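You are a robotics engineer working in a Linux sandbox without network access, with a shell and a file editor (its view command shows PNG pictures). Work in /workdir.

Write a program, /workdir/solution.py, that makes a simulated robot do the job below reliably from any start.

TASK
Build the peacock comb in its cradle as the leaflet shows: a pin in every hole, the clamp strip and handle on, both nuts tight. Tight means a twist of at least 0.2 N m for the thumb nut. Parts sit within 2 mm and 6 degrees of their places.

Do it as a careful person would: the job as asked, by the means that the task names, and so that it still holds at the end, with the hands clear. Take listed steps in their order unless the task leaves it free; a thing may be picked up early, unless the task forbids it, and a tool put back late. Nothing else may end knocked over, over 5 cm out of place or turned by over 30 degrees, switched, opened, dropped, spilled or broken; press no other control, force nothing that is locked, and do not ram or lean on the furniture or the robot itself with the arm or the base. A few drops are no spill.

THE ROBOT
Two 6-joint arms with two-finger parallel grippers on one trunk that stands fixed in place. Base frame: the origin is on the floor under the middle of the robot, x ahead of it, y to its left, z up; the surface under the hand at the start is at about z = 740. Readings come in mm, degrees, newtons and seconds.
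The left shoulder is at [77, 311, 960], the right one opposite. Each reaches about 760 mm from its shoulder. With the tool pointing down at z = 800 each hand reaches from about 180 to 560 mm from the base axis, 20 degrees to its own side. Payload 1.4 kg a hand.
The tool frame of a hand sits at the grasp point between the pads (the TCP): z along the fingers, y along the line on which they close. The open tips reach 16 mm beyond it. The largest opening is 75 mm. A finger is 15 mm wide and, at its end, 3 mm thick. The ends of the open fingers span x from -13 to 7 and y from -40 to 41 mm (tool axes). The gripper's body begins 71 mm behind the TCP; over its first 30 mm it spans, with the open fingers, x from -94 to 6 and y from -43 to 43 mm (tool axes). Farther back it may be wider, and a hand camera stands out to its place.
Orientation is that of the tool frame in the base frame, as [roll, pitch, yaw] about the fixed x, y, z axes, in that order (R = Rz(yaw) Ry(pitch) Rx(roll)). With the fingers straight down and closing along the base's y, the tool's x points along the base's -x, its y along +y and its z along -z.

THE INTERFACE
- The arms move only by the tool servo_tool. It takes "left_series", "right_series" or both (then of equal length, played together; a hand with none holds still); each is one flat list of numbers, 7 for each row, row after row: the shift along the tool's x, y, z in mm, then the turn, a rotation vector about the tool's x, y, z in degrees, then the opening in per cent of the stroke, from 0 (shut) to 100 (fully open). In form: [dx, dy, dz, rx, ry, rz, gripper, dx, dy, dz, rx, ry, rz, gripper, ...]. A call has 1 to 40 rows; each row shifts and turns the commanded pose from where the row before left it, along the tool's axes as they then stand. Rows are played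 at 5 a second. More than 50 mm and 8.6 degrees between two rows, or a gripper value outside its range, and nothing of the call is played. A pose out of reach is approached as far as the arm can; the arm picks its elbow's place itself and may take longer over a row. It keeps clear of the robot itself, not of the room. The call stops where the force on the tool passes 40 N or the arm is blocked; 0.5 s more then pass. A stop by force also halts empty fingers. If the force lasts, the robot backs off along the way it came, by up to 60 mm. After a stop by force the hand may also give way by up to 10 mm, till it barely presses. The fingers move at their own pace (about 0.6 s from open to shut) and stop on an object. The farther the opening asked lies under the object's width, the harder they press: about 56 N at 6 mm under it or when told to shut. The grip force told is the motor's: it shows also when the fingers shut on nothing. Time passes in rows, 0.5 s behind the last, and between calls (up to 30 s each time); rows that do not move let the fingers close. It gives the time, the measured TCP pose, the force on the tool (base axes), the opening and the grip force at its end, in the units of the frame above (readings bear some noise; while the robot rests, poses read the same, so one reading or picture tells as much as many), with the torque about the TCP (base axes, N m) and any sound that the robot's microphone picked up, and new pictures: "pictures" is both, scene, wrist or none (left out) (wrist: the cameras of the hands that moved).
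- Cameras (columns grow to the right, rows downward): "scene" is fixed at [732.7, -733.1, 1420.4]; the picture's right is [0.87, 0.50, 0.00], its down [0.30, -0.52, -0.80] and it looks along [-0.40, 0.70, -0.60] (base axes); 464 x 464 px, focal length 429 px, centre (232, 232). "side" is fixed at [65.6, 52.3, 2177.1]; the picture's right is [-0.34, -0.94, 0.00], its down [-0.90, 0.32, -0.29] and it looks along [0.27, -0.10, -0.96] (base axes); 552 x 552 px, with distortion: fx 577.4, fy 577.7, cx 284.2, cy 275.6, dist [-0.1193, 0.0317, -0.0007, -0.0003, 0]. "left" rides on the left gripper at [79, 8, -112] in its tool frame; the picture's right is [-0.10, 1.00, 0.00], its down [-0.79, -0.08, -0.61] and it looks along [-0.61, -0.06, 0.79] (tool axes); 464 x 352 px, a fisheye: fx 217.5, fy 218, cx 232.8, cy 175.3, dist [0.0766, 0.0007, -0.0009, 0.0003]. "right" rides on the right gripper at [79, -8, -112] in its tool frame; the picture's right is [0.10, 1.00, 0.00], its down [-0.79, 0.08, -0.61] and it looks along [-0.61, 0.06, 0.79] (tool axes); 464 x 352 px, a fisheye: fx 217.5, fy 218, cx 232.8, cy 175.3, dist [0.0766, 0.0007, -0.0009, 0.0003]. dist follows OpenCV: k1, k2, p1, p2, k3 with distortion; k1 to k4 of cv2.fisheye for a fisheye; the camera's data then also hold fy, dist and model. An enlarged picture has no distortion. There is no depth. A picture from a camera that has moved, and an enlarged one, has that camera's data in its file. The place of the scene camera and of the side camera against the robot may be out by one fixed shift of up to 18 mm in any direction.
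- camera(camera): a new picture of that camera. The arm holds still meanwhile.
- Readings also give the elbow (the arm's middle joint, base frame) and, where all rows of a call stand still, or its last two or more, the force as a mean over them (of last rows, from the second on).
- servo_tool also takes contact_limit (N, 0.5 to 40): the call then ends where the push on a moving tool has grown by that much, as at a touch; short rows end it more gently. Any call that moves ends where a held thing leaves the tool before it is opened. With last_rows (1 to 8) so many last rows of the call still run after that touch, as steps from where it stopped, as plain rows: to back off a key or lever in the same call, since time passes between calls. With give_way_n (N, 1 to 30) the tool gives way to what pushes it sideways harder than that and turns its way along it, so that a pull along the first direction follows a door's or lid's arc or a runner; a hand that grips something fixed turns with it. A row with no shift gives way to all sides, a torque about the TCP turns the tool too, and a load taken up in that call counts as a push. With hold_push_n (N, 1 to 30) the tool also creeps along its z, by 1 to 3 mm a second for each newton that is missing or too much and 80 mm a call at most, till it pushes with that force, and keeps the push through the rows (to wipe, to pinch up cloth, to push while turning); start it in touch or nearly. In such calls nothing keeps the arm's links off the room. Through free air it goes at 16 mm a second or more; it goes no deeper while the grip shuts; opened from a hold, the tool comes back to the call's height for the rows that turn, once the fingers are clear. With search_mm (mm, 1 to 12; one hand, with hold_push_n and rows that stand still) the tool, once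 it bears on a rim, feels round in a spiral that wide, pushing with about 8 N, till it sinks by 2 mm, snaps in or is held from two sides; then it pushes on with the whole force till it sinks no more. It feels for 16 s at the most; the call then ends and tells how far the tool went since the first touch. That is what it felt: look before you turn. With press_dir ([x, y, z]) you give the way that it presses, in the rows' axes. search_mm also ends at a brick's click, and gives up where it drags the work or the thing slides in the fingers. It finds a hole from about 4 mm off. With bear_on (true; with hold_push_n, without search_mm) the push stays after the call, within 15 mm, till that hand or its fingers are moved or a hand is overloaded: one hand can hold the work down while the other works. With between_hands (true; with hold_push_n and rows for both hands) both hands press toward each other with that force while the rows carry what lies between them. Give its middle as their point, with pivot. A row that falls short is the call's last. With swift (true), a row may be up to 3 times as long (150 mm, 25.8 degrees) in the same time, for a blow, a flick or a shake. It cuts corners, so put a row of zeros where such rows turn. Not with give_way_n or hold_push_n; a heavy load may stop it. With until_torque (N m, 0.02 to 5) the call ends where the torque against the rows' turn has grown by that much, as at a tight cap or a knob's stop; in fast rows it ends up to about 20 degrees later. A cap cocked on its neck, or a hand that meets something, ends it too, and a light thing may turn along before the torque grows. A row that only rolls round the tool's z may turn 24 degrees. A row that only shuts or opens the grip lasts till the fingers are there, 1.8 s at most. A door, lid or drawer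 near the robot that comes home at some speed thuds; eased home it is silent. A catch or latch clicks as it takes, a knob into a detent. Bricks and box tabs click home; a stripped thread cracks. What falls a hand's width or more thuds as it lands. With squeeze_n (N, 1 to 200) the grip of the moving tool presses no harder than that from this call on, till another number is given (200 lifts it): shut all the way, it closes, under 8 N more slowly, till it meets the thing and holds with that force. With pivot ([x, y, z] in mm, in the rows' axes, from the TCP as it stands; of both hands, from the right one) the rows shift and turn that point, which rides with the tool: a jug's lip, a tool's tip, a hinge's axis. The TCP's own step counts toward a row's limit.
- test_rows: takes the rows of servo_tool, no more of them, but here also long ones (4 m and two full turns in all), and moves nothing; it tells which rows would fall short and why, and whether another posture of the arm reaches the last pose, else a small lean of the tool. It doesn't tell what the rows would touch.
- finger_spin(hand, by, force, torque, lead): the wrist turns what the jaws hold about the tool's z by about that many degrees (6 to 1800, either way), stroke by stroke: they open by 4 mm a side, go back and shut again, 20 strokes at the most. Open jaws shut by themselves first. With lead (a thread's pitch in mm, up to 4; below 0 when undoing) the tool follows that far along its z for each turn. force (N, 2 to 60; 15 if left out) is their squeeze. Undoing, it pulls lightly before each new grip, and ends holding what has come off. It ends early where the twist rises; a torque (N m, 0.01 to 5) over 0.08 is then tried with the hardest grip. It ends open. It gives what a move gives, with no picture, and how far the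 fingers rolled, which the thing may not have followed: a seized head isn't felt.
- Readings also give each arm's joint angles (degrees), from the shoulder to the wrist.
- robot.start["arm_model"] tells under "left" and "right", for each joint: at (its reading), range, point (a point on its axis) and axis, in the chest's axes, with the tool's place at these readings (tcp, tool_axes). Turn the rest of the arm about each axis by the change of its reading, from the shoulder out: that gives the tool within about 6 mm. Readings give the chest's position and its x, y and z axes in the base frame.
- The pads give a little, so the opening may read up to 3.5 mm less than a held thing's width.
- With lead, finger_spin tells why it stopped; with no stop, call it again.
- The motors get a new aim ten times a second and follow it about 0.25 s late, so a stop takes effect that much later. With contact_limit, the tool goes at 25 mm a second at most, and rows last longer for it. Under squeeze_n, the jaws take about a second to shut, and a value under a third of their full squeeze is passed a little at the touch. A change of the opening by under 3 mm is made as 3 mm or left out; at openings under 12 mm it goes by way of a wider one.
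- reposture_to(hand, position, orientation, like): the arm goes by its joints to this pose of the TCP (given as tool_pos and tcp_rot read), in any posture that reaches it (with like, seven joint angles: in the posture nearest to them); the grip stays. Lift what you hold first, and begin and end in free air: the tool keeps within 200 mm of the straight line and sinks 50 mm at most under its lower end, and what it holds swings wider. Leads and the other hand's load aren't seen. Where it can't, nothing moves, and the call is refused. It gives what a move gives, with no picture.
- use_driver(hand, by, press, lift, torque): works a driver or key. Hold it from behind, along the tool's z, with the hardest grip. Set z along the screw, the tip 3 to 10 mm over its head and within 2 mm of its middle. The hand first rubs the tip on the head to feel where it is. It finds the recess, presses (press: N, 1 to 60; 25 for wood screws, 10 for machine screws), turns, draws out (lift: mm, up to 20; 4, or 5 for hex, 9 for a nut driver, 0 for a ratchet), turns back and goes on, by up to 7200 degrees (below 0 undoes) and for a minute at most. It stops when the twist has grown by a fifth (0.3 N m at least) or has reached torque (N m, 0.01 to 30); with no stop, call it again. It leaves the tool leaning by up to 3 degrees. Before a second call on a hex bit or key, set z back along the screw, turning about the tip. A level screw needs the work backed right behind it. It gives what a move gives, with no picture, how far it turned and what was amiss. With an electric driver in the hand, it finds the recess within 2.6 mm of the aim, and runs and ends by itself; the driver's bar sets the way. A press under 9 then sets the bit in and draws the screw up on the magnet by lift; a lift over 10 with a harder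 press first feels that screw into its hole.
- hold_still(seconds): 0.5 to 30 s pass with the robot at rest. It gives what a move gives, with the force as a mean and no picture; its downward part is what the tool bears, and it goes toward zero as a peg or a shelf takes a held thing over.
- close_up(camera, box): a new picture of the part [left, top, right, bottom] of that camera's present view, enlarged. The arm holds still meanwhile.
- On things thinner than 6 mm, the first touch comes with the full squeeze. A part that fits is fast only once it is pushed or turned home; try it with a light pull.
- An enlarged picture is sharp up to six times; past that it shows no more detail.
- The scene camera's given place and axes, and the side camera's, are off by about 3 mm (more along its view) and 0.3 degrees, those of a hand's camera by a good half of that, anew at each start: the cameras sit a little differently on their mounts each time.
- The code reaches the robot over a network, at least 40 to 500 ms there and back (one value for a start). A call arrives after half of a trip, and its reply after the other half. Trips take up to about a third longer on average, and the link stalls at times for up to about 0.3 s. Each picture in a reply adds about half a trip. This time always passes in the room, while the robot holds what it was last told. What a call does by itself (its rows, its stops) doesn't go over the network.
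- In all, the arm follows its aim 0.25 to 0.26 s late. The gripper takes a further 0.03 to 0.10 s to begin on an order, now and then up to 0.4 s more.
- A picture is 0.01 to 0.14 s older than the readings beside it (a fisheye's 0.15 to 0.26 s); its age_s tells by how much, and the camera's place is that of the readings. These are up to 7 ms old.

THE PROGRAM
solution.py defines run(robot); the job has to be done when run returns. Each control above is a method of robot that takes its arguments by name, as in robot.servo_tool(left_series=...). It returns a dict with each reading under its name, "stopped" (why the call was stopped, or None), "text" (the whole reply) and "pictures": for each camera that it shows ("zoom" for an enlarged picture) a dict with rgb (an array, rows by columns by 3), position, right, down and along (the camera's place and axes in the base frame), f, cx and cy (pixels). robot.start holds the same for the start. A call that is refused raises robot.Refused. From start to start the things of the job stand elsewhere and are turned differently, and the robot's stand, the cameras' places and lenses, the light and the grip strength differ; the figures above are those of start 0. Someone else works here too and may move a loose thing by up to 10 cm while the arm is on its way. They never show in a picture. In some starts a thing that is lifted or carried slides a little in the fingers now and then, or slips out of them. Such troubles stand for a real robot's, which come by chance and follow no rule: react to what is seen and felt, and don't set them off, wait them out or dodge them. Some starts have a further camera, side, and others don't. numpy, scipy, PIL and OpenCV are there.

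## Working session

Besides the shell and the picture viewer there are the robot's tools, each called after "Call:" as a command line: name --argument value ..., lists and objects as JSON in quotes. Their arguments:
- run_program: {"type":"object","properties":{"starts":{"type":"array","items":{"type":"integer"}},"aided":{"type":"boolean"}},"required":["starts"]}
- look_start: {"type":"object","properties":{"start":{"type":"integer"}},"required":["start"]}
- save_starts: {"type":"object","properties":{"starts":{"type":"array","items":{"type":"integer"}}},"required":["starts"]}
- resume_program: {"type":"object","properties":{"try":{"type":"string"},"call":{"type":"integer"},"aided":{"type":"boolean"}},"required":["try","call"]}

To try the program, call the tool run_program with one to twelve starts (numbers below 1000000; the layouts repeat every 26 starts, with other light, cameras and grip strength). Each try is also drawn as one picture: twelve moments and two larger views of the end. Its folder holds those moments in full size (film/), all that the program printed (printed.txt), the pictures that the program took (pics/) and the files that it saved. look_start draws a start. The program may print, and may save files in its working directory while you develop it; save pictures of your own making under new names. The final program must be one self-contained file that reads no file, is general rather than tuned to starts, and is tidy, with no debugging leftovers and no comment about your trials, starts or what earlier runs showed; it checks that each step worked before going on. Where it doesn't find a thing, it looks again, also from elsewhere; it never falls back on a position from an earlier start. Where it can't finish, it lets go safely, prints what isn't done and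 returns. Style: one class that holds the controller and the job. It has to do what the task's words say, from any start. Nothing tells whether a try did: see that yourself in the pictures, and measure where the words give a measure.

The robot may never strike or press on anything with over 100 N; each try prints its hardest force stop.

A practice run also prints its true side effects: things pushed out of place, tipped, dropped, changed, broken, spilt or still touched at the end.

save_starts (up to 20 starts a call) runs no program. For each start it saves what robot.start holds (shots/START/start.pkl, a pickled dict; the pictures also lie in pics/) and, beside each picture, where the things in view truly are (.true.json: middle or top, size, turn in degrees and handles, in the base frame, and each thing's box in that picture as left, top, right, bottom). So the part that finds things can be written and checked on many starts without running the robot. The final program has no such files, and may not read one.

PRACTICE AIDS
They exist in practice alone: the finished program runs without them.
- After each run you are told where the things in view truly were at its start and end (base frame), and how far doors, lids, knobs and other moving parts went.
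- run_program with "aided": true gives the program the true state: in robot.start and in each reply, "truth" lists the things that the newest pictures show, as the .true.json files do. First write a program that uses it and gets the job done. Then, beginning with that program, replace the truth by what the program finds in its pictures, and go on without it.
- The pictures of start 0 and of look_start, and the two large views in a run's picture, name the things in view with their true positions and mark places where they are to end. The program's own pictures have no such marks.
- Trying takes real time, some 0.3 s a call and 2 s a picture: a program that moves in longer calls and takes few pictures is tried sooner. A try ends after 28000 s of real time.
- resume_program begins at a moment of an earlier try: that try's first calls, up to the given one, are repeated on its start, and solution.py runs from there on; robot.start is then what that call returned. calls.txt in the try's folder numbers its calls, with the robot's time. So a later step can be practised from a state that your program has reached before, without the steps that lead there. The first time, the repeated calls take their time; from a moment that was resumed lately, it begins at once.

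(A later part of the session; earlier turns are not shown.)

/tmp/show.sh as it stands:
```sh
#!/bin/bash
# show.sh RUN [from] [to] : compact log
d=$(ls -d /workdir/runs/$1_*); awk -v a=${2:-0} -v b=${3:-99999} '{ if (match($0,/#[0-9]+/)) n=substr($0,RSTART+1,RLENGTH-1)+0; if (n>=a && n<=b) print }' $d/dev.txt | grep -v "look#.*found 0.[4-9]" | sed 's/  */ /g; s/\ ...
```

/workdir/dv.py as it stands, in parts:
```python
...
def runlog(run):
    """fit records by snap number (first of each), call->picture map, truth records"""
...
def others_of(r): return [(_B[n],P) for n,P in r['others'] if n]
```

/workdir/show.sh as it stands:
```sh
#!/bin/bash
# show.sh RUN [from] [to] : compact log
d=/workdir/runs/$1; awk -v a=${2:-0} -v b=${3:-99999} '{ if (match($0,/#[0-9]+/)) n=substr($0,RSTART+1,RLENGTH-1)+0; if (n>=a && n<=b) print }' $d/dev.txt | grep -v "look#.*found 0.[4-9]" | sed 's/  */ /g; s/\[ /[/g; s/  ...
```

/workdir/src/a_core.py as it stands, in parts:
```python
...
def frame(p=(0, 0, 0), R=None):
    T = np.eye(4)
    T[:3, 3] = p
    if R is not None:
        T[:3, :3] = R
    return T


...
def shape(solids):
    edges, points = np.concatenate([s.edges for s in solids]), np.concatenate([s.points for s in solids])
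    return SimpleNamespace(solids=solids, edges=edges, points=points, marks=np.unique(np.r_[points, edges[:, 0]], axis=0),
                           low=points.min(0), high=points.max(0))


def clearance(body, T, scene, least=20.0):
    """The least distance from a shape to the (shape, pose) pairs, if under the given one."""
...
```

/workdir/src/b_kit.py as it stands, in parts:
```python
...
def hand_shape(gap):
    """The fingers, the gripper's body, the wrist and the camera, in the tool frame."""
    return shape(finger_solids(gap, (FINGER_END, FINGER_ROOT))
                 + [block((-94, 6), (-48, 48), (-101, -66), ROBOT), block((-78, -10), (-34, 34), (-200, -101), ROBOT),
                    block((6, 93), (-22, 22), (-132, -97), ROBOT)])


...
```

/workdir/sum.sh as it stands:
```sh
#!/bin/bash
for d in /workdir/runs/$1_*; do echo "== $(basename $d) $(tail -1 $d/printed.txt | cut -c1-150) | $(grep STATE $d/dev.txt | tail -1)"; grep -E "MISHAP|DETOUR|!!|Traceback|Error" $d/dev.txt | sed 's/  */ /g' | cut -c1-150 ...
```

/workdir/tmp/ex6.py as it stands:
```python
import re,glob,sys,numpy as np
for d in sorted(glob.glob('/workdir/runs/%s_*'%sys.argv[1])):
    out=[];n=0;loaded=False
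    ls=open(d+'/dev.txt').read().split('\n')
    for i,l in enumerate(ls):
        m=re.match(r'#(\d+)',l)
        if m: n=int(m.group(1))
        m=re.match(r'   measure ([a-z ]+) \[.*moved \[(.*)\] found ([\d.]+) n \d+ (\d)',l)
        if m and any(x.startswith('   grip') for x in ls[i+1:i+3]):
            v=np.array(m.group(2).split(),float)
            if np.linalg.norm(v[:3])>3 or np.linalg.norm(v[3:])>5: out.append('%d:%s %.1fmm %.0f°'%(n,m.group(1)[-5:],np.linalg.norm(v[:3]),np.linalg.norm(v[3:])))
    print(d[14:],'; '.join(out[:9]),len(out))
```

Call:
run_program --starts '[3,26,27,29,31,34,35,38,39,41]' --aided true

```text
start 3: the program ran to its end; ended at 1472 s after 746 calls; force stops 0; side effects: none; picture: runs/029_start3/film.png
truly, at the start (base frame, mm): comb pin middle [531.0, 230.0, 788.0], turned -90.0 degrees; comb pin middle [531.0, 272.0, 788.0], turned -90.0 degrees; comb pin middle [531.0, 314.0, 788.0], turned -90.0 degrees; comb pin middle [531.0, 356.0, 788.0], turned -90.0 degrees; comb pin middle [531.0, -170.0, 788.0], turned -90.0 degrees; comb pin middle [531.0, -212.0, 788.0], turned -90.0 degrees; comb pin middle [531.0, -254.0, 788.0], turned -90.0 degrees; comb pin middle [531.0, -296.0, 788.0], turned -90.0 degrees; clamp strip middle [406.0, 230.0, 765.0], turned -90.0 degrees; comb handle middle [436.0, -325.0, 770.0], turned -90.0 degrees; thumb nut middle [337.0, -124.0, 760.0], turned -175.0 degrees; thumb nut middle [348.0, 260.0, 760.0], turned -52.0 degrees; comb bar middle [511.0, 30.0, 821.0], turned -90.0 degrees; kit board middle [481.0, 30.0, 773.0], turned -90.0 degrees
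truly, at the end (base frame, mm): comb pin middle [500.0, 107.0, 790.0], turned -105.0 degrees; comb pin middle [500.0, 63.0, 790.0], turned -120.0 degrees; comb pin middle [522.0, 40.0, 790.0], turned -120.0 degrees; comb pin middle [522.0, 84.0, 790.0], turned -120.0 degrees; comb pin middle [500.0, 18.0, 790.0], turned -76.0 degrees; comb pin middle [500.0, -25.0, 790.0], turned -75.0 degrees; comb pin middle [522.0, -47.0, 790.0], turned -75.0 degrees; comb pin middle [522.0, -3.0, 790.0], turned -61.0 degrees; clamp strip middle [511.0, 30.0, 825.0], turned -90.0 degrees; comb handle middle [512.0, 30.0, 851.0], turned 90.0 degrees; thumb nut middle [510.0, -78.0, 839.0], turned 99.0 degrees; thumb nut middle [512.0, 138.0, 839.0], turned -108.0 degrees
The comb is built and both nuts are tight.

start 26: the program ran to its end; ended at 1761 s after 876 calls; force stops 0; side effects: none; picture: runs/029_start26/film.png
truly, at the start (base frame, mm): comb pin middle [531.0, 180.0, 788.0], turned -90.0 degrees; comb pin middle [531.0, 222.0, 788.0], turned -90.0 degrees; comb pin middle [531.0, 264.0, 788.0], turned -90.0 degrees; comb pin middle [531.0, 306.0, 788.0], turned -90.0 degrees; comb pin middle [531.0, -220.0, 788.0], turned -90.0 degrees; comb pin middle [531.0, -262.0, 788.0], turned -90.0 degrees; comb pin middle [531.0, -304.0, 788.0], turned -90.0 degrees; comb pin middle [531.0, -346.0, 788.0], turned -90.0 degrees; clamp strip middle [406.0, 180.0, 765.0], turned -90.0 degrees; comb handle middle [406.0, -220.0, 775.0], turned -90.0 degrees; thumb nut middle [428.0, -66.0, 760.0], turned 125.0 degrees; thumb nut middle [456.0, -192.0, 760.0], turned -65.0 degrees
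truly, at the end (base frame, mm): comb pin middle [501.0, 57.0, 790.0], turned -105.0 degrees; comb pin middle [500.0, 13.0, 790.0], turned -105.0 degrees; comb pin middle [522.0, -9.0, 790.0], turned -120.0 degrees; comb pin middle [523.0, 35.0, 790.0], turned -119.0 degrees; comb pin middle [500.0, -31.0, 790.0], turned -75.0 degrees; comb pin middle [499.0, -74.0, 790.0], turned -61.0 degrees; comb pin middle [521.0, -97.0, 790.0], turned -75.0 degrees; comb pin middle [522.0, -53.0, 790.0], turned -60.0 degrees; clamp strip middle [512.0, -20.0, 825.0], turned -90.0 degrees; comb handle middle [511.0, -20.0, 851.0], turned -90.0 degrees; thumb nut middle [512.0, 89.0, 839.0], turned 68.0 degrees; thumb nut middle [510.0, -127.0, 839.0], turned -157.0 degrees
The comb is built and both nuts are tight.

start 27: the program ran to its end; ended at 1604 s after 795 calls; force stops 0; side effects: none; picture: runs/029_start27/film.png
truly, at the start (base frame, mm): comb pin middle [531.0, 180.0, 788.0], turned -90.0 degrees; comb pin middle [531.0, 222.0, 788.0], turned -90.0 degrees; comb pin middle [531.0, 264.0, 788.0], turned -90.0 degrees; comb pin middle [531.0, 306.0, 788.0], turned -90.0 degrees; comb pin middle [531.0, -220.0, 788.0], turned -90.0 degrees; comb pin middle [531.0, -262.0, 788.0], turned -90.0 degrees; comb pin middle [531.0, -304.0, 788.0], turned -90.0 degrees; comb pin middle [531.0, -346.0, 788.0], turned -90.0 degrees; clamp strip middle [406.0, 180.0, 765.0], turned -90.0 degrees; comb handle middle [450.0, -450.0, 760.0], turned -8.0 degrees; thumb nut middle [336.0, 202.0, 760.0], turned 86.0 degrees; thumb nut middle [495.0, -203.0, 760.0], turned -40.0 degrees
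truly, at the end (base frame, mm): comb pin middle [500.0, 57.0, 790.0], turned -105.0 degrees; comb pin middle [500.0, 12.0, 790.0], turned -105.0 degrees; comb pin middle [522.0, -9.0, 790.0], turned -120.0 degrees; comb pin middle [522.0, 35.0, 790.0], turned -119.0 degrees; comb pin middle [500.0, -31.0, 790.0], turned -75.0 degrees; comb pin middle [500.0, -75.0, 790.0], turned -61.0 degrees; comb pin middle [522.0, -97.0, 790.0], turned -75.0 degrees; comb pin middle [522.0, -53.0, 790.0], turned -61.0 degrees; clamp strip middle [512.0, -21.0, 825.0], turned -90.0 degrees; comb handle middle [512.0, -20.0, 851.0], turned 90.0 degrees; thumb nut middle [512.0, 88.0, 839.0], turned 29.0 degrees; thumb nut middle [510.0, -128.0, 839.0], turned -87.0 degrees
The comb is built and both nuts are tight.

start 29: the program ran to its end; ended at 1438 s after 726 calls; force stops 0; side effects: none; picture: runs/029_start29/film.png
truly, at the start (base frame, mm): comb pin middle [531.0, 230.0, 788.0], turned -90.0 degrees; comb pin middle [531.0, 272.0, 788.0], turned -90.0 degrees; comb pin middle [531.0, 314.0, 788.0], turned -90.0 degrees; comb pin middle [531.0, 356.0, 788.0], turned -90.0 degrees; comb pin middle [531.0, -170.0, 788.0], turned -90.0 degrees; comb pin middle [531.0, -212.0, 788.0], turned -90.0 degrees; comb pin middle [531.0, -254.0, 788.0], turned -90.0 degrees; comb pin middle [531.0, -296.0, 788.0], turned -90.0 degrees; clamp strip middle [406.0, 230.0, 765.0], turned -90.0 degrees; comb handle middle [436.0, -325.0, 770.0], turned -90.0 degrees; thumb nut middle [337.0, -124.0, 760.0], turned -175.0 degrees; thumb nut middle [348.0, 260.0, 760.0], turned -52.0 degrees; comb bar middle [511.0, 30.0, 821.0], turned -90.0 degrees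; kit board middle [481.0, 30.0, 773.0], turned -90.0 degrees
truly, at the end (base frame, mm): comb pin middle [501.0, 106.0, 790.0], turned -104.0 degrees; comb pin middle [500.0, 63.0, 790.0], turned -120.0 degrees; comb pin middle [522.0, 40.0, 790.0], turned -120.0 degrees; comb pin middle [522.0, 84.0, 790.0], turned -120.0 degrees; comb pin middle [500.0, 18.0, 790.0], turned -75.0 degrees; comb pin middle [500.0, -26.0, 790.0], turned -75.0 degrees; comb pin middle [522.0, -47.0, 790.0], turned -76.0 degrees; comb pin middle [522.0, -4.0, 790.0], turned -60.0 degrees; clamp strip middle [511.0, 30.0, 825.0], turned -90.0 degrees; comb handle middle [512.0, 29.0, 851.0], turned 90.0 degrees; thumb nut middle [510.0, -78.0, 839.0], turned 101.0 degrees; thumb nut middle [512.0, 138.0, 839.0], turned -80.0 degrees
The comb is built and both nuts are tight.

start 31: the program ran to its end; ended at 1771 s after 816 calls; force stops 0; side effects: none; picture: runs/029_start31/film.png
truly, at the start (base frame, mm): comb pin middle [531.0, 130.0, 788.0], turned -90.0 degrees; comb pin middle [531.0, 172.0, 788.0], turned -90.0 degrees; comb pin middle [531.0, 214.0, 788.0], turned -90.0 degrees; comb pin middle [531.0, 256.0, 788.0], turned -90.0 degrees; comb pin middle [531.0, -270.0, 788.0], turned -90.0 degrees; comb pin middle [531.0, -312.0, 788.0], turned -90.0 degrees; comb pin middle [531.0, -354.0, 788.0], turned -90.0 degrees; comb pin middle [531.0, -396.0, 788.0], turned -90.0 degrees; clamp strip middle [406.0, 130.0, 765.0], turned -90.0 degrees; comb handle middle [336.0, -291.0, 770.0], turned -109.0 degrees; thumb nut middle [315.0, 63.0, 753.0], turned 90.0 degrees; thumb nut middle [469.0, 118.0, 760.0], turned -108.0 degrees
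truly, at the end (base frame, mm): comb pin middle [501.0, 8.0, 790.0], turned -105.0 degrees; comb pin middle [500.0, -36.0, 790.0], turned -105.0 degrees; comb pin middle [522.0, -58.0, 790.0], turned -121.0 degrees; comb pin middle [522.0, -15.0, 790.0], turned -120.0 degrees; comb pin middle [500.0, -81.0, 790.0], turned -60.0 degrees; comb pin middle [500.0, -124.0, 790.0], turned -75.0 degrees; comb pin middle [521.0, -147.0, 790.0], turned -62.0 degrees; comb pin middle [522.0, -103.0, 790.0], turned -61.0 degrees; clamp strip middle [512.0, -70.0, 825.0], turned -90.0 degrees; comb handle middle [512.0, -70.0, 851.0], turned -90.0 degrees; thumb nut middle [512.0, 39.0, 839.0], turned 149.0 degrees; thumb nut middle [510.0, -177.0, 839.0], turned 113.0 degrees
The comb is built and both nuts are tight.

start 34: the program ran to its end; ended at 1291 s after 771 calls; force stops 0; side effects: none; picture: runs/029_start34/film.png
truly, at the start (base frame, mm): comb pin middle [531.0, 230.0, 788.0], turned -90.0 degrees; comb pin middle [531.0, 272.0, 788.0], turned -90.0 degrees; comb pin middle [531.0, 314.0, 788.0], turned -90.0 degrees; comb pin middle [531.0, 356.0, 788.0], turned -90.0 degrees; comb pin middle [531.0, -170.0, 788.0], turned -90.0 degrees; comb pin middle [531.0, -212.0, 788.0], turned -90.0 degrees; comb pin middle [531.0, -254.0, 788.0], turned -90.0 degrees; comb pin middle [531.0, -296.0, 788.0], turned -90.0 degrees; clamp strip middle [406.0, 230.0, 765.0], turned -90.0 degrees; comb handle middle [387.0, -286.0, 775.0], turned -127.0 degrees; thumb nut middle [466.0, -29.0, 760.0], turned 74.0 degrees; thumb nut middle [320.0, 8.0, 751.0], turned 31.0 degrees
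truly, at the end (base frame, mm): comb pin middle [501.0, 107.0, 790.0], turned -106.0 degrees; comb pin middle [500.0, 63.0, 790.0], turned -120.0 degrees; comb pin middle [522.0, 41.0, 790.0], turned -120.0 degrees; comb pin middle [523.0, 85.0, 790.0], turned -135.0 degrees; comb pin middle [500.0, 19.0, 790.0], turned -75.0 degrees; comb pin middle [500.0, -25.0, 790.0], turned -76.0 degrees; comb pin middle [522.0, -46.0, 790.0], turned -75.0 degrees; comb pin middle [522.0, -2.0, 790.0], turned -61.0 degrees; clamp strip middle [512.0, 31.0, 825.0], turned -90.0 degrees; comb handle middle [512.0, 31.0, 851.0], turned -90.0 degrees; thumb nut middle [511.0, -78.0, 845.0], turned 72.0 degrees; thumb nut middle [512.0, 138.0, 840.0], turned 77.0 degrees
Not done: the thumb nuts, tightening the nuts (a place is out of reach).

start 35: the program ran to its end; ended at 1922 s after 933 calls; force stops 0; side effects: none; picture: runs/029_start35/film.png
truly, at the start (base frame, mm): comb pin middle [531.0, 280.0, 788.0], turned -90.0 degrees; comb pin middle [531.0, 322.0, 788.0], turned -90.0 degrees; comb pin middle [531.0, 364.0, 788.0], turned -90.0 degrees; comb pin middle [531.0, 406.0, 788.0], turned -90.0 degrees; comb pin middle [531.0, -120.0, 788.0], turned -90.0 degrees; comb pin middle [531.0, -162.0, 788.0], turned -90.0 degrees; comb pin middle [531.0, -204.0, 788.0], turned -90.0 degrees; comb pin middle [531.0, -246.0, 788.0], turned -90.0 degrees; clamp strip middle [406.0, 280.0, 765.0], turned -90.0 degrees; comb handle middle [445.0, -235.0, 775.0], turned -87.0 degrees; thumb nut middle [336.0, 314.0, 760.0], turned -117.0 degrees; thumb nut middle [317.0, 79.0, 747.0], turned -85.0 degrees; comb bar middle [511.0, 80.0, 821.0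], turned -90.0 degrees; kit board middle [481.0, 80.0, 773.0], turned -90.0 degrees
truly, at the end (base frame, mm): comb pin middle [501.0, 157.0, 790.0], turned -105.0 degrees; comb pin middle [500.0, 113.0, 790.0], turned -120.0 degrees; comb pin middle [522.0, 91.0, 790.0], turned -121.0 degrees; comb pin middle [522.0, 135.0, 790.0], turned -121.0 degrees; comb pin middle [500.0, 69.0, 790.0], turned -60.0 degrees; comb pin middle [500.0, 24.0, 790.0], turned -74.0 degrees; comb pin middle [521.0, 3.0, 790.0], turned -90.0 degrees; comb pin middle [521.0, 47.0, 790.0], turned -61.0 degrees; clamp strip middle [511.0, 80.0, 825.0], turned -90.0 degrees; comb handle middle [511.0, 80.0, 851.0], turned -90.0 degrees; thumb nut middle [511.0, -28.0, 839.0], turned 114.0 degrees; thumb nut middle [511.0, 188.0, 839.0], turned -112.0 degrees
The comb is built and both nuts are tight.

start 38: the program ran to its end; ended at 1502 s after 804 calls; force stops 0; side effects: none; picture: runs/029_start38/film.png
truly, at the start (base frame, mm): comb pin middle [531.0, 130.0, 788.0], turned -90.0 degrees; comb pin middle [531.0, 172.0, 788.0], turned -90.0 degrees; comb pin middle [531.0, 214.0, 788.0], turned -90.0 degrees; comb pin middle [531.0, 256.0, 788.0], turned -90.0 degrees; comb pin middle [531.0, -270.0, 788.0], turned -90.0 degrees; comb pin middle [531.0, -312.0, 788.0], turned -90.0 degrees; comb pin middle [531.0, -354.0, 788.0], turned -90.0 degrees; comb pin middle [531.0, -396.0, 788.0], turned -90.0 degrees; clamp strip middle [406.0, 130.0, 765.0], turned -90.0 degrees; comb handle middle [357.0, -167.0, 775.0], turned -77.0 degrees; thumb nut middle [449.0, -214.0, 760.0], turned 48.0 degrees; thumb nut middle [318.0, 78.0, 749.0],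 turned 31.0 degrees; comb bar middle [511.0, -70.0, 821.0], turned -90.0 degrees; kit board middle [481.0, -70.0, 773.0], turned -90.0 degrees
truly, at the end (base frame, mm): comb pin middle [501.0, 7.0, 790.0], turned -106.0 degrees; comb pin middle [500.0, -37.0, 790.0], turned -105.0 degrees; comb pin middle [522.0, -59.0, 790.0], turned -120.0 degrees; comb pin middle [522.0, -15.0, 790.0], turned -120.0 degrees; comb pin middle [500.0, -81.0, 790.0], turned -60.0 degrees; comb pin middle [500.0, -125.0, 790.0], turned -75.0 degrees; comb pin middle [522.0, -147.0, 790.0], turned -61.0 degrees; comb pin middle [522.0, -103.0, 790.0], turned -60.0 degrees; clamp strip middle [512.0, -70.0, 825.0], turned -90.0 degrees; comb handle middle [512.0, -70.0, 851.0], turned -90.0 degrees; thumb nut middle [510.0, -178.0, 839.0], turned -41.0 degrees; thumb nut middle [512.0, 38.0, 839.0], turned 113.0 degrees
The comb is built and both nuts are tight.

start 39: the program ran to its end; ended at 1420 s after 730 calls; force stops 0; side effects: none; picture: runs/029_start39/film.png
truly, at the start (base frame, mm): comb pin middle [531.0, 230.0, 788.0], turned -90.0 degrees; comb pin middle [531.0, 272.0, 788.0], turned -90.0 degrees; comb pin middle [531.0, 314.0, 788.0], turned -90.0 degrees; comb pin middle [531.0, 356.0, 788.0], turned -90.0 degrees; comb pin middle [531.0, -170.0, 788.0], turned -90.0 degrees; comb pin middle [531.0, -212.0, 788.0], turned -90.0 degrees; comb pin middle [531.0, -254.0, 788.0], turned -90.0 degrees; comb pin middle [531.0, -296.0, 788.0], turned -90.0 degrees; clamp strip middle [406.0, 230.0, 765.0], turned -90.0 degrees; comb handle middle [381.0, -220.0, 775.0], turned -88.0 degrees; thumb nut middle [317.0, 29.0, 747.0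], turned -23.0 degrees; thumb nut middle [464.0, -139.0, 760.0], turned -64.0 degrees; comb bar middle [511.0, 30.0, 821.0], turned -90.0 degrees; kit board middle [481.0, 30.0, 773.0], turned -90.0 degrees
truly, at the end (base frame, mm): comb pin middle [500.0, 107.0, 790.0], turned -104.0 degrees; comb pin middle [500.0, 63.0, 790.0], turned -120.0 degrees; comb pin middle [522.0, 41.0, 790.0], turned -120.0 degrees; comb pin middle [522.0, 85.0, 790.0], turned -120.0 degrees; comb pin middle [500.0, 19.0, 790.0], turned -76.0 degrees; comb pin middle [500.0, -25.0, 790.0], turned -75.0 degrees; comb pin middle [522.0, -47.0, 790.0], turned -75.0 degrees; comb pin middle [522.0, -3.0, 790.0], turned -61.0 degrees; clamp strip middle [511.0, 31.0, 825.0], turned -90.0 degrees; comb handle middle [511.0, 30.0, 851.0], turned -90.0 degrees; thumb nut middle [512.0, 138.0, 839.0], turned -82.0 degrees; thumb nut middle [510.0, -78.0, 839.0], turned -125.0 degrees
The comb is built and both nuts are tight.

start 41: the program ran to its end; ended at 1528 s after 777 calls; force stops 0; side effects: none; picture: runs/029_start41/film.png
truly, at the start (base frame, mm): comb pin middle [531.0, 230.0, 788.0], turned -90.0 degrees; comb pin middle [531.0, 272.0, 788.0], turned -90.0 degrees; comb pin middle [531.0, 314.0, 788.0], turned -90.0 degrees; comb pin middle [531.0, 356.0, 788.0], turned -90.0 degrees; comb pin middle [531.0, -170.0, 788.0], turned -90.0 degrees; comb pin middle [531.0, -212.0, 788.0], turned -90.0 degrees; comb pin middle [531.0, -254.0, 788.0], turned -90.0 degrees; comb pin middle [531.0, -296.0, 788.0], turned -90.0 degrees; clamp strip middle [406.0, 230.0, 765.0], turned -90.0 degrees; comb handle middle [371.0, -270.0, 775.0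], turned -106.0 degrees; thumb nut middle [316.0, -53.0, 753.0], turned 90.0 degrees; thumb nut middle [456.0, -112.0, 760.0], turned -127.0 degrees; comb bar middle [511.0, 30.0, 821.0], turned -90.0 degrees; kit board middle [481.0, 30.0, 773.0], turned -90.0 degrees
truly, at the end (base frame, mm): comb pin middle [500.0, 107.0, 790.0], turned -105.0 degrees; comb pin middle [500.0, 63.0, 790.0], turned -120.0 degrees; comb pin middle [522.0, 41.0, 790.0], turned -120.0 degrees; comb pin middle [522.0, 85.0, 790.0], turned -120.0 degrees; comb pin middle [500.0, 19.0, 790.0], turned -75.0 degrees; comb pin middle [500.0, -25.0, 790.0], turned -75.0 degrees; comb pin middle [522.0, -47.0, 790.0], turned -74.0 degrees; comb pin middle [522.0, -3.0, 790.0], turned -60.0 degrees; clamp strip middle [511.0, 29.0, 825.0], turned -90.0 degrees; comb handle middle [511.0, 30.0, 851.0], turned -90.0 degrees; thumb nut middle [512.0, 138.0, 839.0], turned -105.0 degrees; thumb nut middle [510.0, -78.0, 839.0], turned 157.0 degrees
The comb is built and both nuts are tight.
```

```bash
cd /workdir; ./sum.sh 029; python3 tmp/ex6.py 029; ./show.sh 029_start34 735 | tail -50 | cut -c1-190
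```

```text
== 029_start26 The comb is built and both nuts are tight. | STATE 874 cpu 130 real 1829
 !! call 251 servo_tool stopped in row 7 (right hand): the held thing left the tool; the commanded pose is now the measured one ['stopped in row 7 (ri
MISHAP the clamp strip slipped out of the fingers
MISHAP the thumb nut is not where it was
== 029_start27 The comb is built and both nuts are tight. | STATE 793 cpu 147 real 1687
PLAN handle DETOUR right 2.754217570535941 [ 0.3 0.25 -0.92] [ 0.27 0.26 -0.93] [-138.81 -90. 764.94]
== 029_start29 The comb is built and both nuts are tight. | STATE 724 cpu 101 real 1677
== 029_start3 The comb is built and both nuts are tight. | STATE 744 cpu 104 real 1482
== 029_start31 The comb is built and both nuts are tight. | STATE 814 cpu 169 real 1966
PLAN thumb nut DETOUR right 1.484183497046687 [ 0.19 0. -0.98] [-0. -0.45 -0.89] [-105. -82.81 761.24]
MISHAP the thumb nut is not where it was
PLAN thumb nut DETOUR left 0.09042199971756965 [ 0.6 -0.01 -0.8 ] [ 0.32 -0.56 -0.77] [-105. -90. 754.]
== 029_start34 Not done: the thumb nuts, tightening the nuts (a place is out of reach). | STATE 769 cpu 123 real 1378
PLAN thumb nut DETOUR right 2.206191080872867 [ 0.31 0.05 -0.95] [ 0.46 0.26 -0.85] [-105. -90. 754.]
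MISHAP the fingers missed the thumb nut
== 029_start35 The comb is built and both nuts are tight. | STATE 931 cpu 157 real 2043
PLAN thumb nut DETOUR left 0.7970680862177393 [ 0.22 -0.13 -0.97] [ 0.14 0. -0.99] [-55. 280. 754.]
 !! call 379 servo_tool stopped in row 7 (left hand): the held thing left the tool; the commanded pose is now the measured one ['stopped in row 7 (lef
MISHAP the thumb nut slipped out of the fingers
 !! call 927 servo_tool None ["left hand out of reach, approached as far as the arm can: row 1 (row 1: the arm can't take that pose from this posture;
== 029_start38 The comb is built and both nuts are tight. | STATE 802 cpu 114 real 1554
== 029_start39 The comb is built and both nuts are tight. | STATE 728 cpu 103 real 1466
 !! call 1 servo_tool None ['head pan, tilt: [-0.4, 61.9]']
 !! call 2 servo_tool None ['head pan, tilt: [-0.4, 61.9]']
 !! call 4 servo_tool None ['head pan, tilt: [-0.4, 61.9]']
 !! call 5 servo_tool None ['head pan, tilt: [-0.4, 61.9]']
 !! call 8 servo_tool None ['head pan, tilt: [-0.4, 61.9]']
 !! call 9 servo_tool None ['head pan, tilt: [-0.4, 61.9]']
 !! call 10 servo_tool None ['head pan, tilt: [-0.4, 61.9]']
 !! call 11 servo_tool None ['head pan, tilt: [-0.4, 61.9]']
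== 029_start41 The comb is built and both nuts are tight. | STATE 775 cpu 130 real 1669
PLAN thumb nut DETOUR right 1.9668329188014895 [ 0.19 -0. -0.98] [-0. -0.45 -0.89] [-105. -172.81 761.24]
029_start26  0
029_start27  0
029_start29  0
029_start3  0
029_start31  0
029_start34 752:b nut 6.9mm 1° 1
029_start35  0
029_start38  0
029_start39  0
029_start41  0
#738 r t1236 r1 at [-52.9 -62.4 778.5] err [-2. 0.3 -2.5 -0.4 0.2 0.6] dq [-0.4 -0.4 -0.2 1. -1.2 -0.3] F [-1.4, 1.1, -1.3] [0.02, -0.01, -0.07] gap 42.1 0.1
#739 r t1238 r2 at [-52.8 -62.5 776.5] err [-1.8 0.1 3.5 -0.2 0.4 0.3] dq [-0.1 0.9 0.2 -1.5 0.2 0.5] F [-6.7, -1.9, 8.3] [-0.15, -0.6, -0.19] gap 41.7 0.0
#740 r t1240 r1 at [-51.2 -63.8 776.3] err [-0.1 -1.3 3.3 -0.4 -0.1 -0.4] dq [0. 0.6 0. -0.9 0.3 0.] F [-6.8, -2.8, 9.3] [0.08, -0.62, -0.21] gap 41.7 0.1
#741 r t1241 r1 at [-51.8 -62.6 776.2] err [-0.7 -0.1 3.2 -0.2 -0.1 -0.2] dq [0. 0.6 0. -0.7 -0.4 0.] F [-5.7, -2.3, 7.7] [0.07, -0.55, -0.22] gap 41.7 0.2
#742 r t1243 r1 at [-51.4 -62.6 775.9] err [-0.2 -0.3 2.9 -0.2 -0.1 -0.4] dq [0. 0.5 0. -0.6 0. 0.] F [-8.4, -3.2, 9.2] [0.14, -0.69, -0.28] gap 41.7 0.1
#743 r t1244 r1 at [-50.9 -62.8 776.1] err [0.2 -0.3 3.1 -0.1 -0.2 -0.4] dq [0. 0.5 0. -0.5 0. 0.] F [-7.5, -3.0, 9.0] [0.1, -0.66, -0.23] gap 41.7 0.1
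#744 r t1246 r1 at [-51.4 -62.7 775.9] err [0.6 0.1 2.4 0. -0.1 -0.4] dq [0. 0.3 0. 0. -0.3 -0.4] F [-8.9, -4.0, 8.1] [0.33, -0.75, -0.32] gap 42.1 0.1
#745 r t1247 r1 at [-51. -62.8 775.9] err [0.1 -0.3 2.9 -0. -0. -0.2] dq [0. 0.5 0. -0.5 0. 0.] F [-9.0, -3.9, 6.7] [0.18, -0.72, -0.23] gap 41.7 0.2
#746 r t1249 r1 at [-51.3 -63. 776.] err [0.8 -0.2 2.4 0. -0. -0.5] dq [0. 0.3 0. 0. -0.4 -0.5] F [-8.1, -4.5, 8.1] [0.45, -0.93, -0.36] gap 42.1 0.0
#747 r t1250 r1 at [-51.3 -62.8 776.] err [-0.1 -0.6 2.9 0.1 0.1 -0.6] dq [0. 0.5 0. -0.5 -0.4 -0.5] F [-9.3, -3.7, 9.0] [0.39, -0.88, -0.4] gap 42.1 0.1
#748 r t1252 r0 at [-49.3 -66.3 775.8] err [2. -3.5 -0.2 -0.4 -0.3 -0.7] dq F [-7.4, -4.9, 9.0] [0.5, -0.75, -0.36] gap 24.2 53.0
 grip [9.7 7.41 22.06] [-0.64 -0.03 -0.77]
 MOVED thumb nut [469.0, -37.0, 783.0] 71.0 2
#750 r t1254 r4 at [-48.4 -69.7 799.5] err [-0.5 -1.3 -2.3 -0.3 0.3 -0.3] dq [-0. -3.4 -1. 4.4 -0. -0.] F [-0.1, 0.1, -1.9] [0.03, -0.03, -0.02] gap 24.2 52.9
 travel room 20.0
#751 r t1260 r19 at [-5.5 -115.4 874.1] err [-2.1 1.9 -10.4 -0.4 1.2 0.1] dq [-8.2 -6.5 -10.1 14.8 -4.4 -7.3] F [-0.5, -0.7, 0.6] [0.01, 0.04, 0.01] gap 24.2 53.3
 travel room 20.0
#752 l t1264 r12 at [-127.1 9.3 965.7] err [0.3 0.9 -5.1 0.4 0.5 -0.2] dq [21.3 12.4 0.4 -35. -6.4 -13.9] F [0.2, 0.5, 0.1] [0.03, -0.01, 0.07] gap 74.9 0.1
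 wide [0.04 -112.45 849.82] merit 0.40 for 0.10
 measure thumb nut [0.04 -112.45 849.82] [0. -0.01 1.] moved [3.5 -5.96 -0.39 0.96 -1.07 -0.01] found 0.40 n 230 2 merit 0.40
 snap 144 thumb nut
 grip [9.8 0.51 22.68] [-0.62 -0.03 -0.78]
 miss 6.140948071436815
#755 r t1266 r2 at [-4.1 -111.7 875.2] err [0.7 -0.5 0.1 -0.1 -0.2 -0.1] dq [0. 0. 0. -0.7 -1.2 0.] F [0.3, -0.1, -0.3] [-0.02, 0.02, 0.01] gap 24.2 53.4
#756 r t1268 r1 at [-4.4 -111.3 875.1] err [-0. -0.3 -0. -0.1 -0. 0.] dq [0. 0. 0. 0. 0. 0.9] F [-0.1, 0.9, 0.0] [-0.01, 0.0, 0.03] gap 24.2 53.1
 look#758 r zoom [0.1 -0.21 -0.01 -0.01 -0.01 0.] found 0.33 n 57 
 measure thumb nut [1.43 -107.66 851.41] [0. -0.04 1.] moved [-0. -0.12 -0. 0.17 -0.03 -0.] found 0.40 n 235 2 merit 0.40
 snap 145 thumb nut
 grip [9.85 0.4 22.64] [-0.62 -0.03 -0.78]
 miss 1.0726051930959875
#760 r t1272 r5 at [-5.2 -111.4 864.5] err [1.1 0.8 1.7 0.1 -0.3 0.1] dq [0. 1.4 0. 0. 0. 0.] F [-1.7, -1.5, 0.2] [0.05, -0.02, 0.02] gap 24.2 52.1
 measure thumb nut [0.14 -107.97 840.94] [0.02 -0.04 1.] moved [-0.05 0.06 0.25 0.34 0.38 0.01] found 0.42 n 232 2 merit 0.42
 snap 146 thumb nut
 grip [9.71 0.48 22.43] [-0.62 -0.04 -0.78]
 entered 0.14414762505099216 -5.357840462872105
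#763 r t1274 r1 at [-6.3 -110.2 861.7] err [-0.4 0.3 0.1 0.3 0.2 0.2] dq [1. -0.1 1. -1.4 2.6 -0.7] F [0.6, 0.3, 1.4] [0.08, 0.04, -0.01] gap 24.2 53.2
 measure thumb nut [-0.64 -107.69 837.93] [0. -0.01 1.] moved [-0.14 -0.13 -0.16 -0.04 -0.21 -0.] found 0.44 n 224 2 merit 0.44
 snap 147 thumb nut
 grip [9.95 0.44 22.45] [-0.62 -0.04 -0.78]
#766 r t1276 r0 at [-6.1 -110.3 861.5] err [0.2 -0.1 -0.2 -0. -0.2 0.1] dq F [1.4, -0.2, 1.1] [0.05, 0.05, -0.03] gap 42.1 0.0
#767 r t1278 r3 at [-5.7 -108.2 901.2] err [1.1 0.8 -0.2 0.1 -0.2 0.2] dq [0.1 -3. -4.8 7.9 0.1 0.1] F [0.1, -0.3, -1.3] [0.04, -0.01, -0.02] gap 42.1 0.0
 measure thumb nut [-0.39 -107.62 837.85] [-0. -0. 1.] moved [0.25 0.07 -0.08 -0.06 -0.04 -0.] found 0.34 n 295 2 merit 0.34
 snap 148 thumb nut
 sits 0.546462013783173 -0.15381281882423536 0.24009807045356735
STATE 769 cpu 123 real 1378
SWEEP right 3.937737533787847 15 [0.06 0.47 -0.88]
 travel room 20.0
#770 l t1286 r23 at [-218.8 411.2 1002.9] err [2.5 2. 2.9 0.2 -0.6 0.1] dq [-71.4 -11.9 -1.3 37. -0.8 -17.] F [0.9, -0.2, -1.8] [0.04, -0.02, 0.04] gap 74.9 0.0
 travel room 20.0
#771 r t1291 r18 at [-218.8 -470.9 1001.6] err [-0.9 0.1 1.7 0.1 -0.1 0.1] dq [-55.5 -29.7 9.9 45.3 -4.4 -16.3] F [0.9, -0.4, -0.6] [-0.02, -0.02, -0.04] gap 42.1 0.0
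```

```bash
cd /workdir; ./show.sh 029_start34 640 739 | grep -vE "^#.* r1 at|snap|travel room" | cut -c1-175 | tail -48; grep -E "snap 13[4-9]|snap 14[0-3]" runs/029_start34/dev.txt | tr '\n' ' '
```

```text
 measure thumb nut [-46.12 -58.77 753.65] [0.06 -0.01 1.] moved [-0.42 0.04 0.04 0.03 0.45 0.] found 0.27 n 204 1 merit 0.27
#684 r t1140 r2 at [-48. -58.1 793.] err [2.6 1.1 3. 0.2 -0.5 0.2] dq [0.2 2.8 1.2 -3. -0.1 0.3] F [-0.5, -0.2, 1.7] [-0.02, -0.04, 0.0] gap 42.1 0.1
 look#685 r zoom [-0. 0. 0. 0. 0. 0.] found 0.00 n 0 UNSURE
 measure thumb nut [-46.54 -58.99 753.54] [0.05 -0.01 1.] moved [-0.42 -0.22 -0.1 -0.01 -0.17 -0.] found 0.29 n 215 1 merit 0.29
#686 r t1142 r4 at [-44.5 -54.7 790.4] err [6.6 4.6 15.5 1. -1.8 -0.1] dq [0.1 1.7 1.4 -2.7 0.1 0.4] F [-3.8, -2.0, 6.8] [0.27, -0.52, 0.03] gap 41.7 0.0
#687 r t1144 r2 at [-44.1 -54.6 790.6] err [7. 4.8 16.4 1.1 -2. -0.4] dq [0. 1.8 0. 0.6 0. 0.3] F [-4.7, -3.8, 5.4] [0.27, -0.49, 0.06] gap 41.7 0.1
#688 r t1146 r2 at [-44.7 -54.8 790.5] err [6.4 4.4 16.2 1.3 -1.9 -0.4] dq [0. 1.8 0. 0.6 -0.3 -0.5] F [-5.0, -2.9, 6.6] [0.4, -0.56, 0.0] gap 41.7 0.1
#689 r t1148 r2 at [-43.9 -55.1 790.7] err [7. 4.3 16.5 1. -1.9 -0.3] dq [0. 1.9 0. 0.5 0. 0.] F [-6.2, -4.7, 7.4] [0.56, -0.66, 0.14] gap 41.7 0.0
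#690 r t1149 r2 at [-44. -55. 790.8] err [7. 4.1 16.5 1.2 -2.1 -0.4] dq [0. 1.9 0. 0.6 -0.5 -0.4] F [-5.8, -4.9, 8.1] [0.52, -0.67, 0.03] gap 41.7 0.0
#691 r t1151 r2 at [-44.3 -54.6 791.] err [6.6 4.4 16.7 1.1 -2.1 -0.3] dq [0. 1.9 0. 0.6 -0.4 -0.3] F [-6.1, -4.6, 8.1] [0.6, -0.67, -0.03] gap 41.7 0.0
#692 r t1153 r2 at [-44.2 -54.6 790.8] err [6.8 4.4 16.5 1.2 -2.1 -0.1] dq [0. 1.9 0. 0.5 -0.2 -0.2] F [-6.5, -4.6, 9.1] [0.64, -0.74, 0.05] gap 41.7 0.0
#693 r t1155 r2 at [-43.2 -54.2 791.3] err [7.6 5. 17. 1.3 -2.1 -0.4] dq [0. 1.9 0. 0.6 0. 0.6] F [-6.5, -4.5, 8.3] [0.58, -0.66, 0.13] gap 41.7 0.0
#694 r t1156 r2 at [-42.7 -54.1 791.7] err [8.3 4.9 17.3 1.1 -2. -0.4] dq [0. 1.9 0. 0.8 -0.5 -0.7] F [-7.6, -5.6, 7.3] [0.54, -0.65, 0.03] gap 41.7 0.1
#696 r t1160 r5 at [-40.9 -52.1 789.] err [10.1 7.1 15.1 1.7 -2.8 0.1] dq [-0.2 1.4 1.2 -1.1 0.3 0.2] F [-3.2, -0.3, 6.9] [0.16, -0.54, 0.07] gap 42.1 0.1
#697 r t1162 r3 at [-41.6 -53. 789.1] err [9.5 6.3 14.6 1.5 -2.4 -0.] dq [0. 1.4 0. 2.1 0. 0.3] F [-6.0, -3.3, 5.6] [0.27, -0.56, 0.09] gap 41.7 0.0
#698 r t1164 r2 at [-42.6 -53.4 789.] err [8.5 5.7 14.6 1.6 -2.5 -0.1] dq [0. 1.5 0. 1.7 -0.2 0.] F [-4.1, -1.5, 6.1] [0.32, -0.63, 0.03] gap 41.7 0.1
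#699 r t1166 r2 at [-42.9 -53.6 789.5] err [8. 5.7 15.1 1.3 -1.9 -0.2] dq [0. 1.5 0. 1.4 0. 0.2] F [-5.4, -3.8, 6.8] [0.22, -0.56, 0.07] gap 41.7 0.0
#700 r t1167 r2 at [-43.3 -54. 789.5] err [7.5 5.4 15.1 1.3 -2. 0.1] dq [0. 1.6 0. 1.2 0. 0.] F [-6.8, -3.8, 7.9] [0.33, -0.68, 0.02] gap 41.7 0.1
#701 r t1169 r2 at [-43.1 -53.9 789.7] err [7.6 5.4 15.3 1.3 -2.1 -0.1] dq [0. 1.7 0. 1. 0. 0.3] F [-7.2, -4.0, 8.4] [0.38, -0.68, 0.09] gap 41.7 0.1
#702 r t1171 r2 at [-43.6 -53.9 790.] err [7.2 5.1 15.6 1.3 -1.9 -0.3] dq [0. 1.7 0. 1. -0.3 -0.5] F [-7.6, -4.5, 8.6] [0.48, -0.74, -0.03] gap 41.7 0.1
#703 r t1172 r2 at [-44.5 -53.1 790.6] err [6.2 6.1 16.2 1.1 -2. 0.] dq [0. 1.8 0. 0.8 0. 0.] F [-6.0, -3.1, 7.9] [0.54, -0.67, 0.09] gap 41.7 0.1
#704 r t1174 r2 at [-44.8 -53.9 791.2] err [6.2 4.7 16.8 1. -1.7 -0.4] dq [0. 1.9 0. 0.6 0. -0.7] F [-6.5, -6.4, 9.3] [0.66, -0.7, 0.05] gap 41.7 0.1
#706 r t1178 r3 at [-46.4 -55.6 783.6] err [4.7 3.7 9.7 0.9 -1.6 -0.2] dq [-0.4 1.4 0.3 -1.4 0.3 0.3] F [-4.2, -0.8, 5.8] [0.19, -0.48, 0.11] gap 41.7 0.0
#707 r t1179 r2 at [-46.6 -55.7 783.6] err [4.6 3.4 9.5 0.8 -1.2 0.1] dq [0. 1. 0. 0.7 0. 0.] F [-6.3, -3.4, 7.5] [0.38, -0.64, 0.02] gap 41.7 0.1
#708 r t1181 r2 at [-46.4 -56.3 784.3] err [4.7 2.8 10.2 0.6 -1.1 -0.1] dq [0. 1.1 0. 0.6 0. 0.] F [-6.2, -3.6, 6.1] [0.38, -0.67, 0.07] gap 41.7 0.2
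#709 r t1183 r2 at [-47.2 -55.2 784.3] err [3.7 4.1 10.2 0.8 -1.2 -0.1] dq [0. 1.2 0. 0.5 0. 0.4] F [-6.3, -4.9, 6.7] [0.43, -0.65, 0.12] gap 41.7 0.0
#710 r t1184 r2 at [-45.5 -55.6 784.4] err [4.8 3.1 10.7 0.9 -1.5 -0.6] dq [0. 1.3 0. 0. 0. -1.4] F [-8.2, -4.8, 8.5] [0.61, -0.69, 0.03] gap 41.7 0.0
#711 r t1186 r2 at [-45.5 -55. 784.6] err [5.4 4.1 10.5 0.8 -1.6 -0.2] dq [0. 1.1 0. 0.8 0. 0.7] F [-5.5, -4.0, 6.5] [0.43, -0.58, 0.04] gap 41.7 0.1
#712 r t1188 r2 at [-43.7 -54.9 785.3] err [7.2 4.1 11.2 0.7 -1.6 -0.3] dq [0. 1.1 0. 0.8 0. 0.] F [-5.9, -5.0, 7.8] [0.44, -0.52, 0.09] gap 41.7 0.2
#713 r t1190 r2 at [-43.7 -54.6 785.5] err [7.2 4.2 11.2 0.8 -1.7 -0.3] dq [0. 1.1 0. 1.1 -0.5 -0.5] F [-4.9, -3.7, 5.6] [0.35, -0.45, -0.01] gap 41.7 0.1
#714 r t1191 r2 at [-43.5 -53. 785.] err [7.3 5.6 10.7 1. -1.7 -0.3] dq [0. 1.2 0. 1.2 -0.4 0.] F [-5.5, -4.3, 6.3] [0.36, -0.5, 0.04] gap 41.7 0.2
#716 r t1195 r3 at [-45.2 -52.5 781.6] err [5.9 6.8 7.7 1.3 -1.6 0.7] dq [-0.4 1. 0.3 -0.7 0.9 0.6] F [-2.9, 0.4, 4.7] [-0.04, -0.28, 0.11] gap 42.1 0.9
#717 r t1196 r0 at [-45.2 -52.4 781.7] err [-0. 0.1 0. 0. 0. -0.] dq F [-3.7, -0.2, 4.0] [0.09, -0.32, 0.07] gap 42.1 0.2
#718 r t1198 r3 at [-40.5 -58.6 821.3] err [4.6 -4.8 -0.4 -0. 0. -0.2] dq [-0.2 -4.4 -2.2 6.6 -0.1 -0.2] F [-0.7, 0.7, -1.2] [0.07, 0.01, -0.02] gap 42.1 0.1
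MISHAP the fingers missed the thumb nut
#719 l t1203 r17 at [-190. 190.4 1002.1] err [-0. 0.5 2.1 -0.2 -0.3 0.2] dq [50.1 -0.4 0.6 -2.5 7.3 31.] F [0.7, 0.2, 0.9] [-0.03, 0.07, -0.04] gap 74.9 0.0
#720 r t1208 r16 at [-190.6 -189.7 1000.9] err [0.2 0.8 0.9 0.3 -0.3 -0.2] dq [-8.9 -37.7 8.6 42.8 -11.1 -13.8] F [1.6, 1.2, 0.8] [-0.02, -0.03, -0.04] gap 74.9 0.1
 examine thumb nut [-46.54 -58.99 753.54] -> [-45.73 -58.88 753.46] [0.06 -0. 1.] merit 0.43 found 0.43 n 149
 sits 67.11175455024623 -84.53675268955408 3.31028371626112
PLAN thumb nut direct right 2.331755588130901 [0.51 0.32 -0.8] [0.56 0.32 -0.77] [0. -108. 838.]
#725 r t1218 r21 at [-51.5 -64.3 811.9] err [-0.9 -0.8 -1.1 -0.1 0.3 -0.2] dq [6.2 32.5 5.8 -60.3 -4.8 -14.6] F [0.4, 0.0, 1.7] [-0.02, 0.04, 0.02] gap 42.1 0.2
 look#726 r zoom [-0. 0. 0. 0. 0. 0.] found 0.00 n 0 UNSURE
 measure thumb nut [-45.85 -59.2 753.59] [0.04 -0. 1.] moved [-0.11 -0.32 0.13 0.17 -1.23 -0.02] found 0.34 n 200 1 merit 0.34
#727 r t1220 r2 at [-51.4 -62.9 790.4] err [-0.8 0.1 1.1 -0. 0.2 0.1] dq [0.3 2.6 2.6 -6.6 0.5 -0.2] F [-1.2, 0.1, 0.7] [0.04, 0.06, -0.01] gap 42.1 0.0
 look#728 r zoom [0. 0. 0. 0. 0. 0.] found 0.00 n 0 UNSURE
 measure thumb nut [-45.9 -59.11 753.44] [0.03 -0.01 1.] moved [-0.05 0.09 -0.15 0.14 -0.35 -0.01] found 0.36 n 210 1 merit 0.36
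#729 r t1223 r4 at [-51.8 -61.5 778.8] err [-0.8 1.1 4.8 -0. -0.2 0.2] dq [0.1 2.2 1.1 -3.9 0.2 0.1] F [-3.7, -1.1, 5.5] [-0.01, -0.36, -0.12] gap 41.7 0.1
#739 r t1238 r2 at [-52.8 -62.5 776.5] err [-1.8 0.1 3.5 -0.2 0.4 0.3] dq [-0.1 0.9 0.2 -1.5 0.2 0.5] F [-6.7, -1.9, 8.3] [-0.15, -0.6, -0.19] gap 41.7 0.0
   snap 134 thumb nut    snap 135 thumb nut    snap 136 thumb nut    snap 137 thumb nut    snap 138 thumb nut    snap 139 thumb nut    snap 140 thumb nut    snap 141 thumb nut    snap 142 thumb nut    snap 143 thumb nut 
```

```bash
cd /workdir; grep -n "PLAN" runs/029_start34/dev.txt | tail -3; grep STATE runs/029_start34/dev.txt | tail -5; ./show.sh 029_start34 676 685 | cut -c1-175; cat > tmp/ex8.py <<'EOF'
exec(open('/workdir/dv.py').read())
L=runlog('029_start34')
for sn in (138,139,142,143):
    r=L.fits[sn][0]
    for w in r['views']:
        g,P=w['hidden'][0];print(sn,w['n'],w['hand'],P[:3,3],P[:3,2],P[:3,1],g)
        O=others_of(r);H=hand_shape(42)
        for dz in (0,-10,-15):
            print('   ',dz,[round(clearance(shape([s]),frame(Z*dz)@P,O),1) for s in H.solids])
EOF
python3 tmp/ex8.py | sed 's/np.float64//g'; ls runs/029_start34/film
```

```text
1086:PLAN thumb nut direct left 0.004421752871985268 [ 0.21 -0.23 -0.95] [ 0.36 -0.1  -0.93] [  0. 108. 838.]
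1352:PLAN thumb nut direct right 1.7482868791199162 [ 0.52  0.01 -0.86] [ 0.48  0.28 -0.83] [   0. -108.  838.]
1412:PLAN thumb nut direct right 2.331755588130901 [ 0.51  0.32 -0.8 ] [ 0.56  0.32 -0.77] [   0. -108.  838.]
STATE 393 cpu 57 real 533
STATE 494 cpu 70 real 665
STATE 494 cpu 70 real 665
STATE 551 cpu 92 real 768
STATE 769 cpu 123 real 1378
#676 l t1110 r0 at [-0.1 111.3 852.2] err [0. 0.1 0. -0. 0. 0.] dq F [-2.5, -0.5, -0.1] [0.06, -0.02, 0.08] gap 38.2 0.0
#677 l t1117 r17 at [-1.7 104.6 852.6] err [0.2 -0.2 0.2 -0.3 -0.1 -0.] dq [5.2 2.5 -4.7 6.1 40.8 138.] F [-0.4, 0.8, 0.8] [-0.03, 0.01, -0.04] gap 38.2 0.0
 measure thumb nut [-0.16 107.8 832.49] [-0. -0.01 1.] moved [-0.16 -0.2 0.1 0.3 -0.14 -0.] found 0.41 n 230 1 merit 0.41
 snap 138 thumb nut
#679 l t1118 r0 at [-1.7 104.5 852.7] err [0. -0.2 -0. -0. 0. -0.] dq F [-0.5, 0.1, 0.6] [-0.04, 0.02, 0.01] gap 38.2 0.1
#680 l t1121 r3 at [-2.5 105.5 893.5] err [-0.7 0.9 0.7 0.1 0.2 0.] dq [-0. -1.4 -6.8 8.2 -0. -0.1] F [-0.1, -0.1, -1.4] [-0.01, -0.02, 0.0] gap 38.2 0.0
 sits 67.13807984644794 -84.389618169281 2.904133606726355
PLAN thumb nut direct right 1.7482868791199162 [0.52 0.01 -0.86] [0.48 0.28 -0.83] [0. -108. 838.]
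 travel room 14.9
 travel room 20.0
#681 l t1131 r30 at [-222.8 408.2 1001.1] err [-1.5 -0.9 1.1 -0. 0.5 0.2] dq [-55.3 -49.2 41.3 0.3 -25.6 -95.8] F [2.7, 0.8, 1.3] [0.04, 0.06, 0.07] gap 38.2 0.1
#682 r t1138 r26 at [-48. -59.3 815.2] err [3. 0.6 1.2 0.4 -0.3 0.1] dq [65.5 41.4 -11.2 -43. 21.4 51.9] F [-0.8, -0.8, 1.2] [-0.01, 0.02, -0.01] gap 42.1 0.1
 look#683 r zoom [0.09 -0.17 0.15 -0.01 -0.03 0.01] found 0.16 n 27 UNSURE
 measure thumb nut [-46.12 -58.77 753.65] [0.06 -0.01 1.] moved [-0.42 0.04 0.04 0.03 0.45 0.] found 0.27 n 204 1 merit 0.27
 snap 139 thumb nut
#684 r t1140 r2 at [-48. -58.1 793.] err [2.6 1.1 3. 0.2 -0.5 0.2] dq [0.2 2.8 1.2 -3. -0.1 0.3] F [-0.5, -0.2, 1.7] [-0.02, -0.04, 0.0] gap 42.1 0.1
 look#685 r zoom [-0. 0. 0. 0. 0. 0.] found 0.00 n 0 UNSURE
 measure thumb nut [-46.54 -58.99 753.54] [0.05 -0.01 1.] moved [-0.42 -0.22 -0.1 -0.01 -0.17 -0.] found 0.29 n 215 1 merit 0.29
 snap 140 thumb nut
138 678 left [ -1.65 104.84 852.89] [ 0.23  0.29 -0.93] [-0.79  0.61 -0.  ] 38.0
    0 [(5.8), 20.0, (5.3), (5.1), 20.0, 20.0, 20.0]
    -10 [(-2.8), (17.4), (-2.0), (3.4), 20.0, 20.0, 20.0]
    -15 [(-2.1), (15.3), (-3.5), (1.6), (19.3), 20.0, 20.0]
139 683 right [-47.97 -59.25 815.14] [ 0.52  0.02 -0.85] [-0.    1.    0.02] 42.0
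    0 [(10.1), (14.1), (10.1), (13.6), 20.0, 20.0, 20.0]
    -10 [(9.4), (9.4), (9.4), (9.1), 20.0, 20.0, 20.0]
    -15 [(9.2), (8.8), (9.1), (8.7), 20.0, 20.0, 20.0]
142 726 right [-51.49 -64.29 811.87] [ 0.51  0.32 -0.8 ] [-0.5   0.87  0.03] 42.0
    0 [20.0, 20.0, (5.0), (9.4), 20.0, 20.0, 20.0]
    -10 [20.0, 20.0, (4.7), (5.1), 20.0, 20.0, 20.0]
    -15 [20.0, 20.0, (4.6), (5.0), 20.0, 20.0, 20.0]
143 728 right [-51.46 -62.88 790.34] [ 0.52  0.32 -0.79] [-0.5   0.87  0.02] 42.0
    0 [20.0, 20.0, (4.8), (5.7), 20.0, 20.0, 20.0]
    -10 [(12.0), 20.0, (4.7), (5.3), (13.7), 20.0, 20.0]
    -15 [(7.0), 20.0, (4.5), (5.2), (9.8), 20.0, 20.0]
00_0s.png
01_33s.png
02_77s.png
03_150s.png
04_217s.png
05_310s.png
06_430s.png
07_596s.png
08_778s.png
09_960s.png
10_1131s.png
11_1291s.png
```

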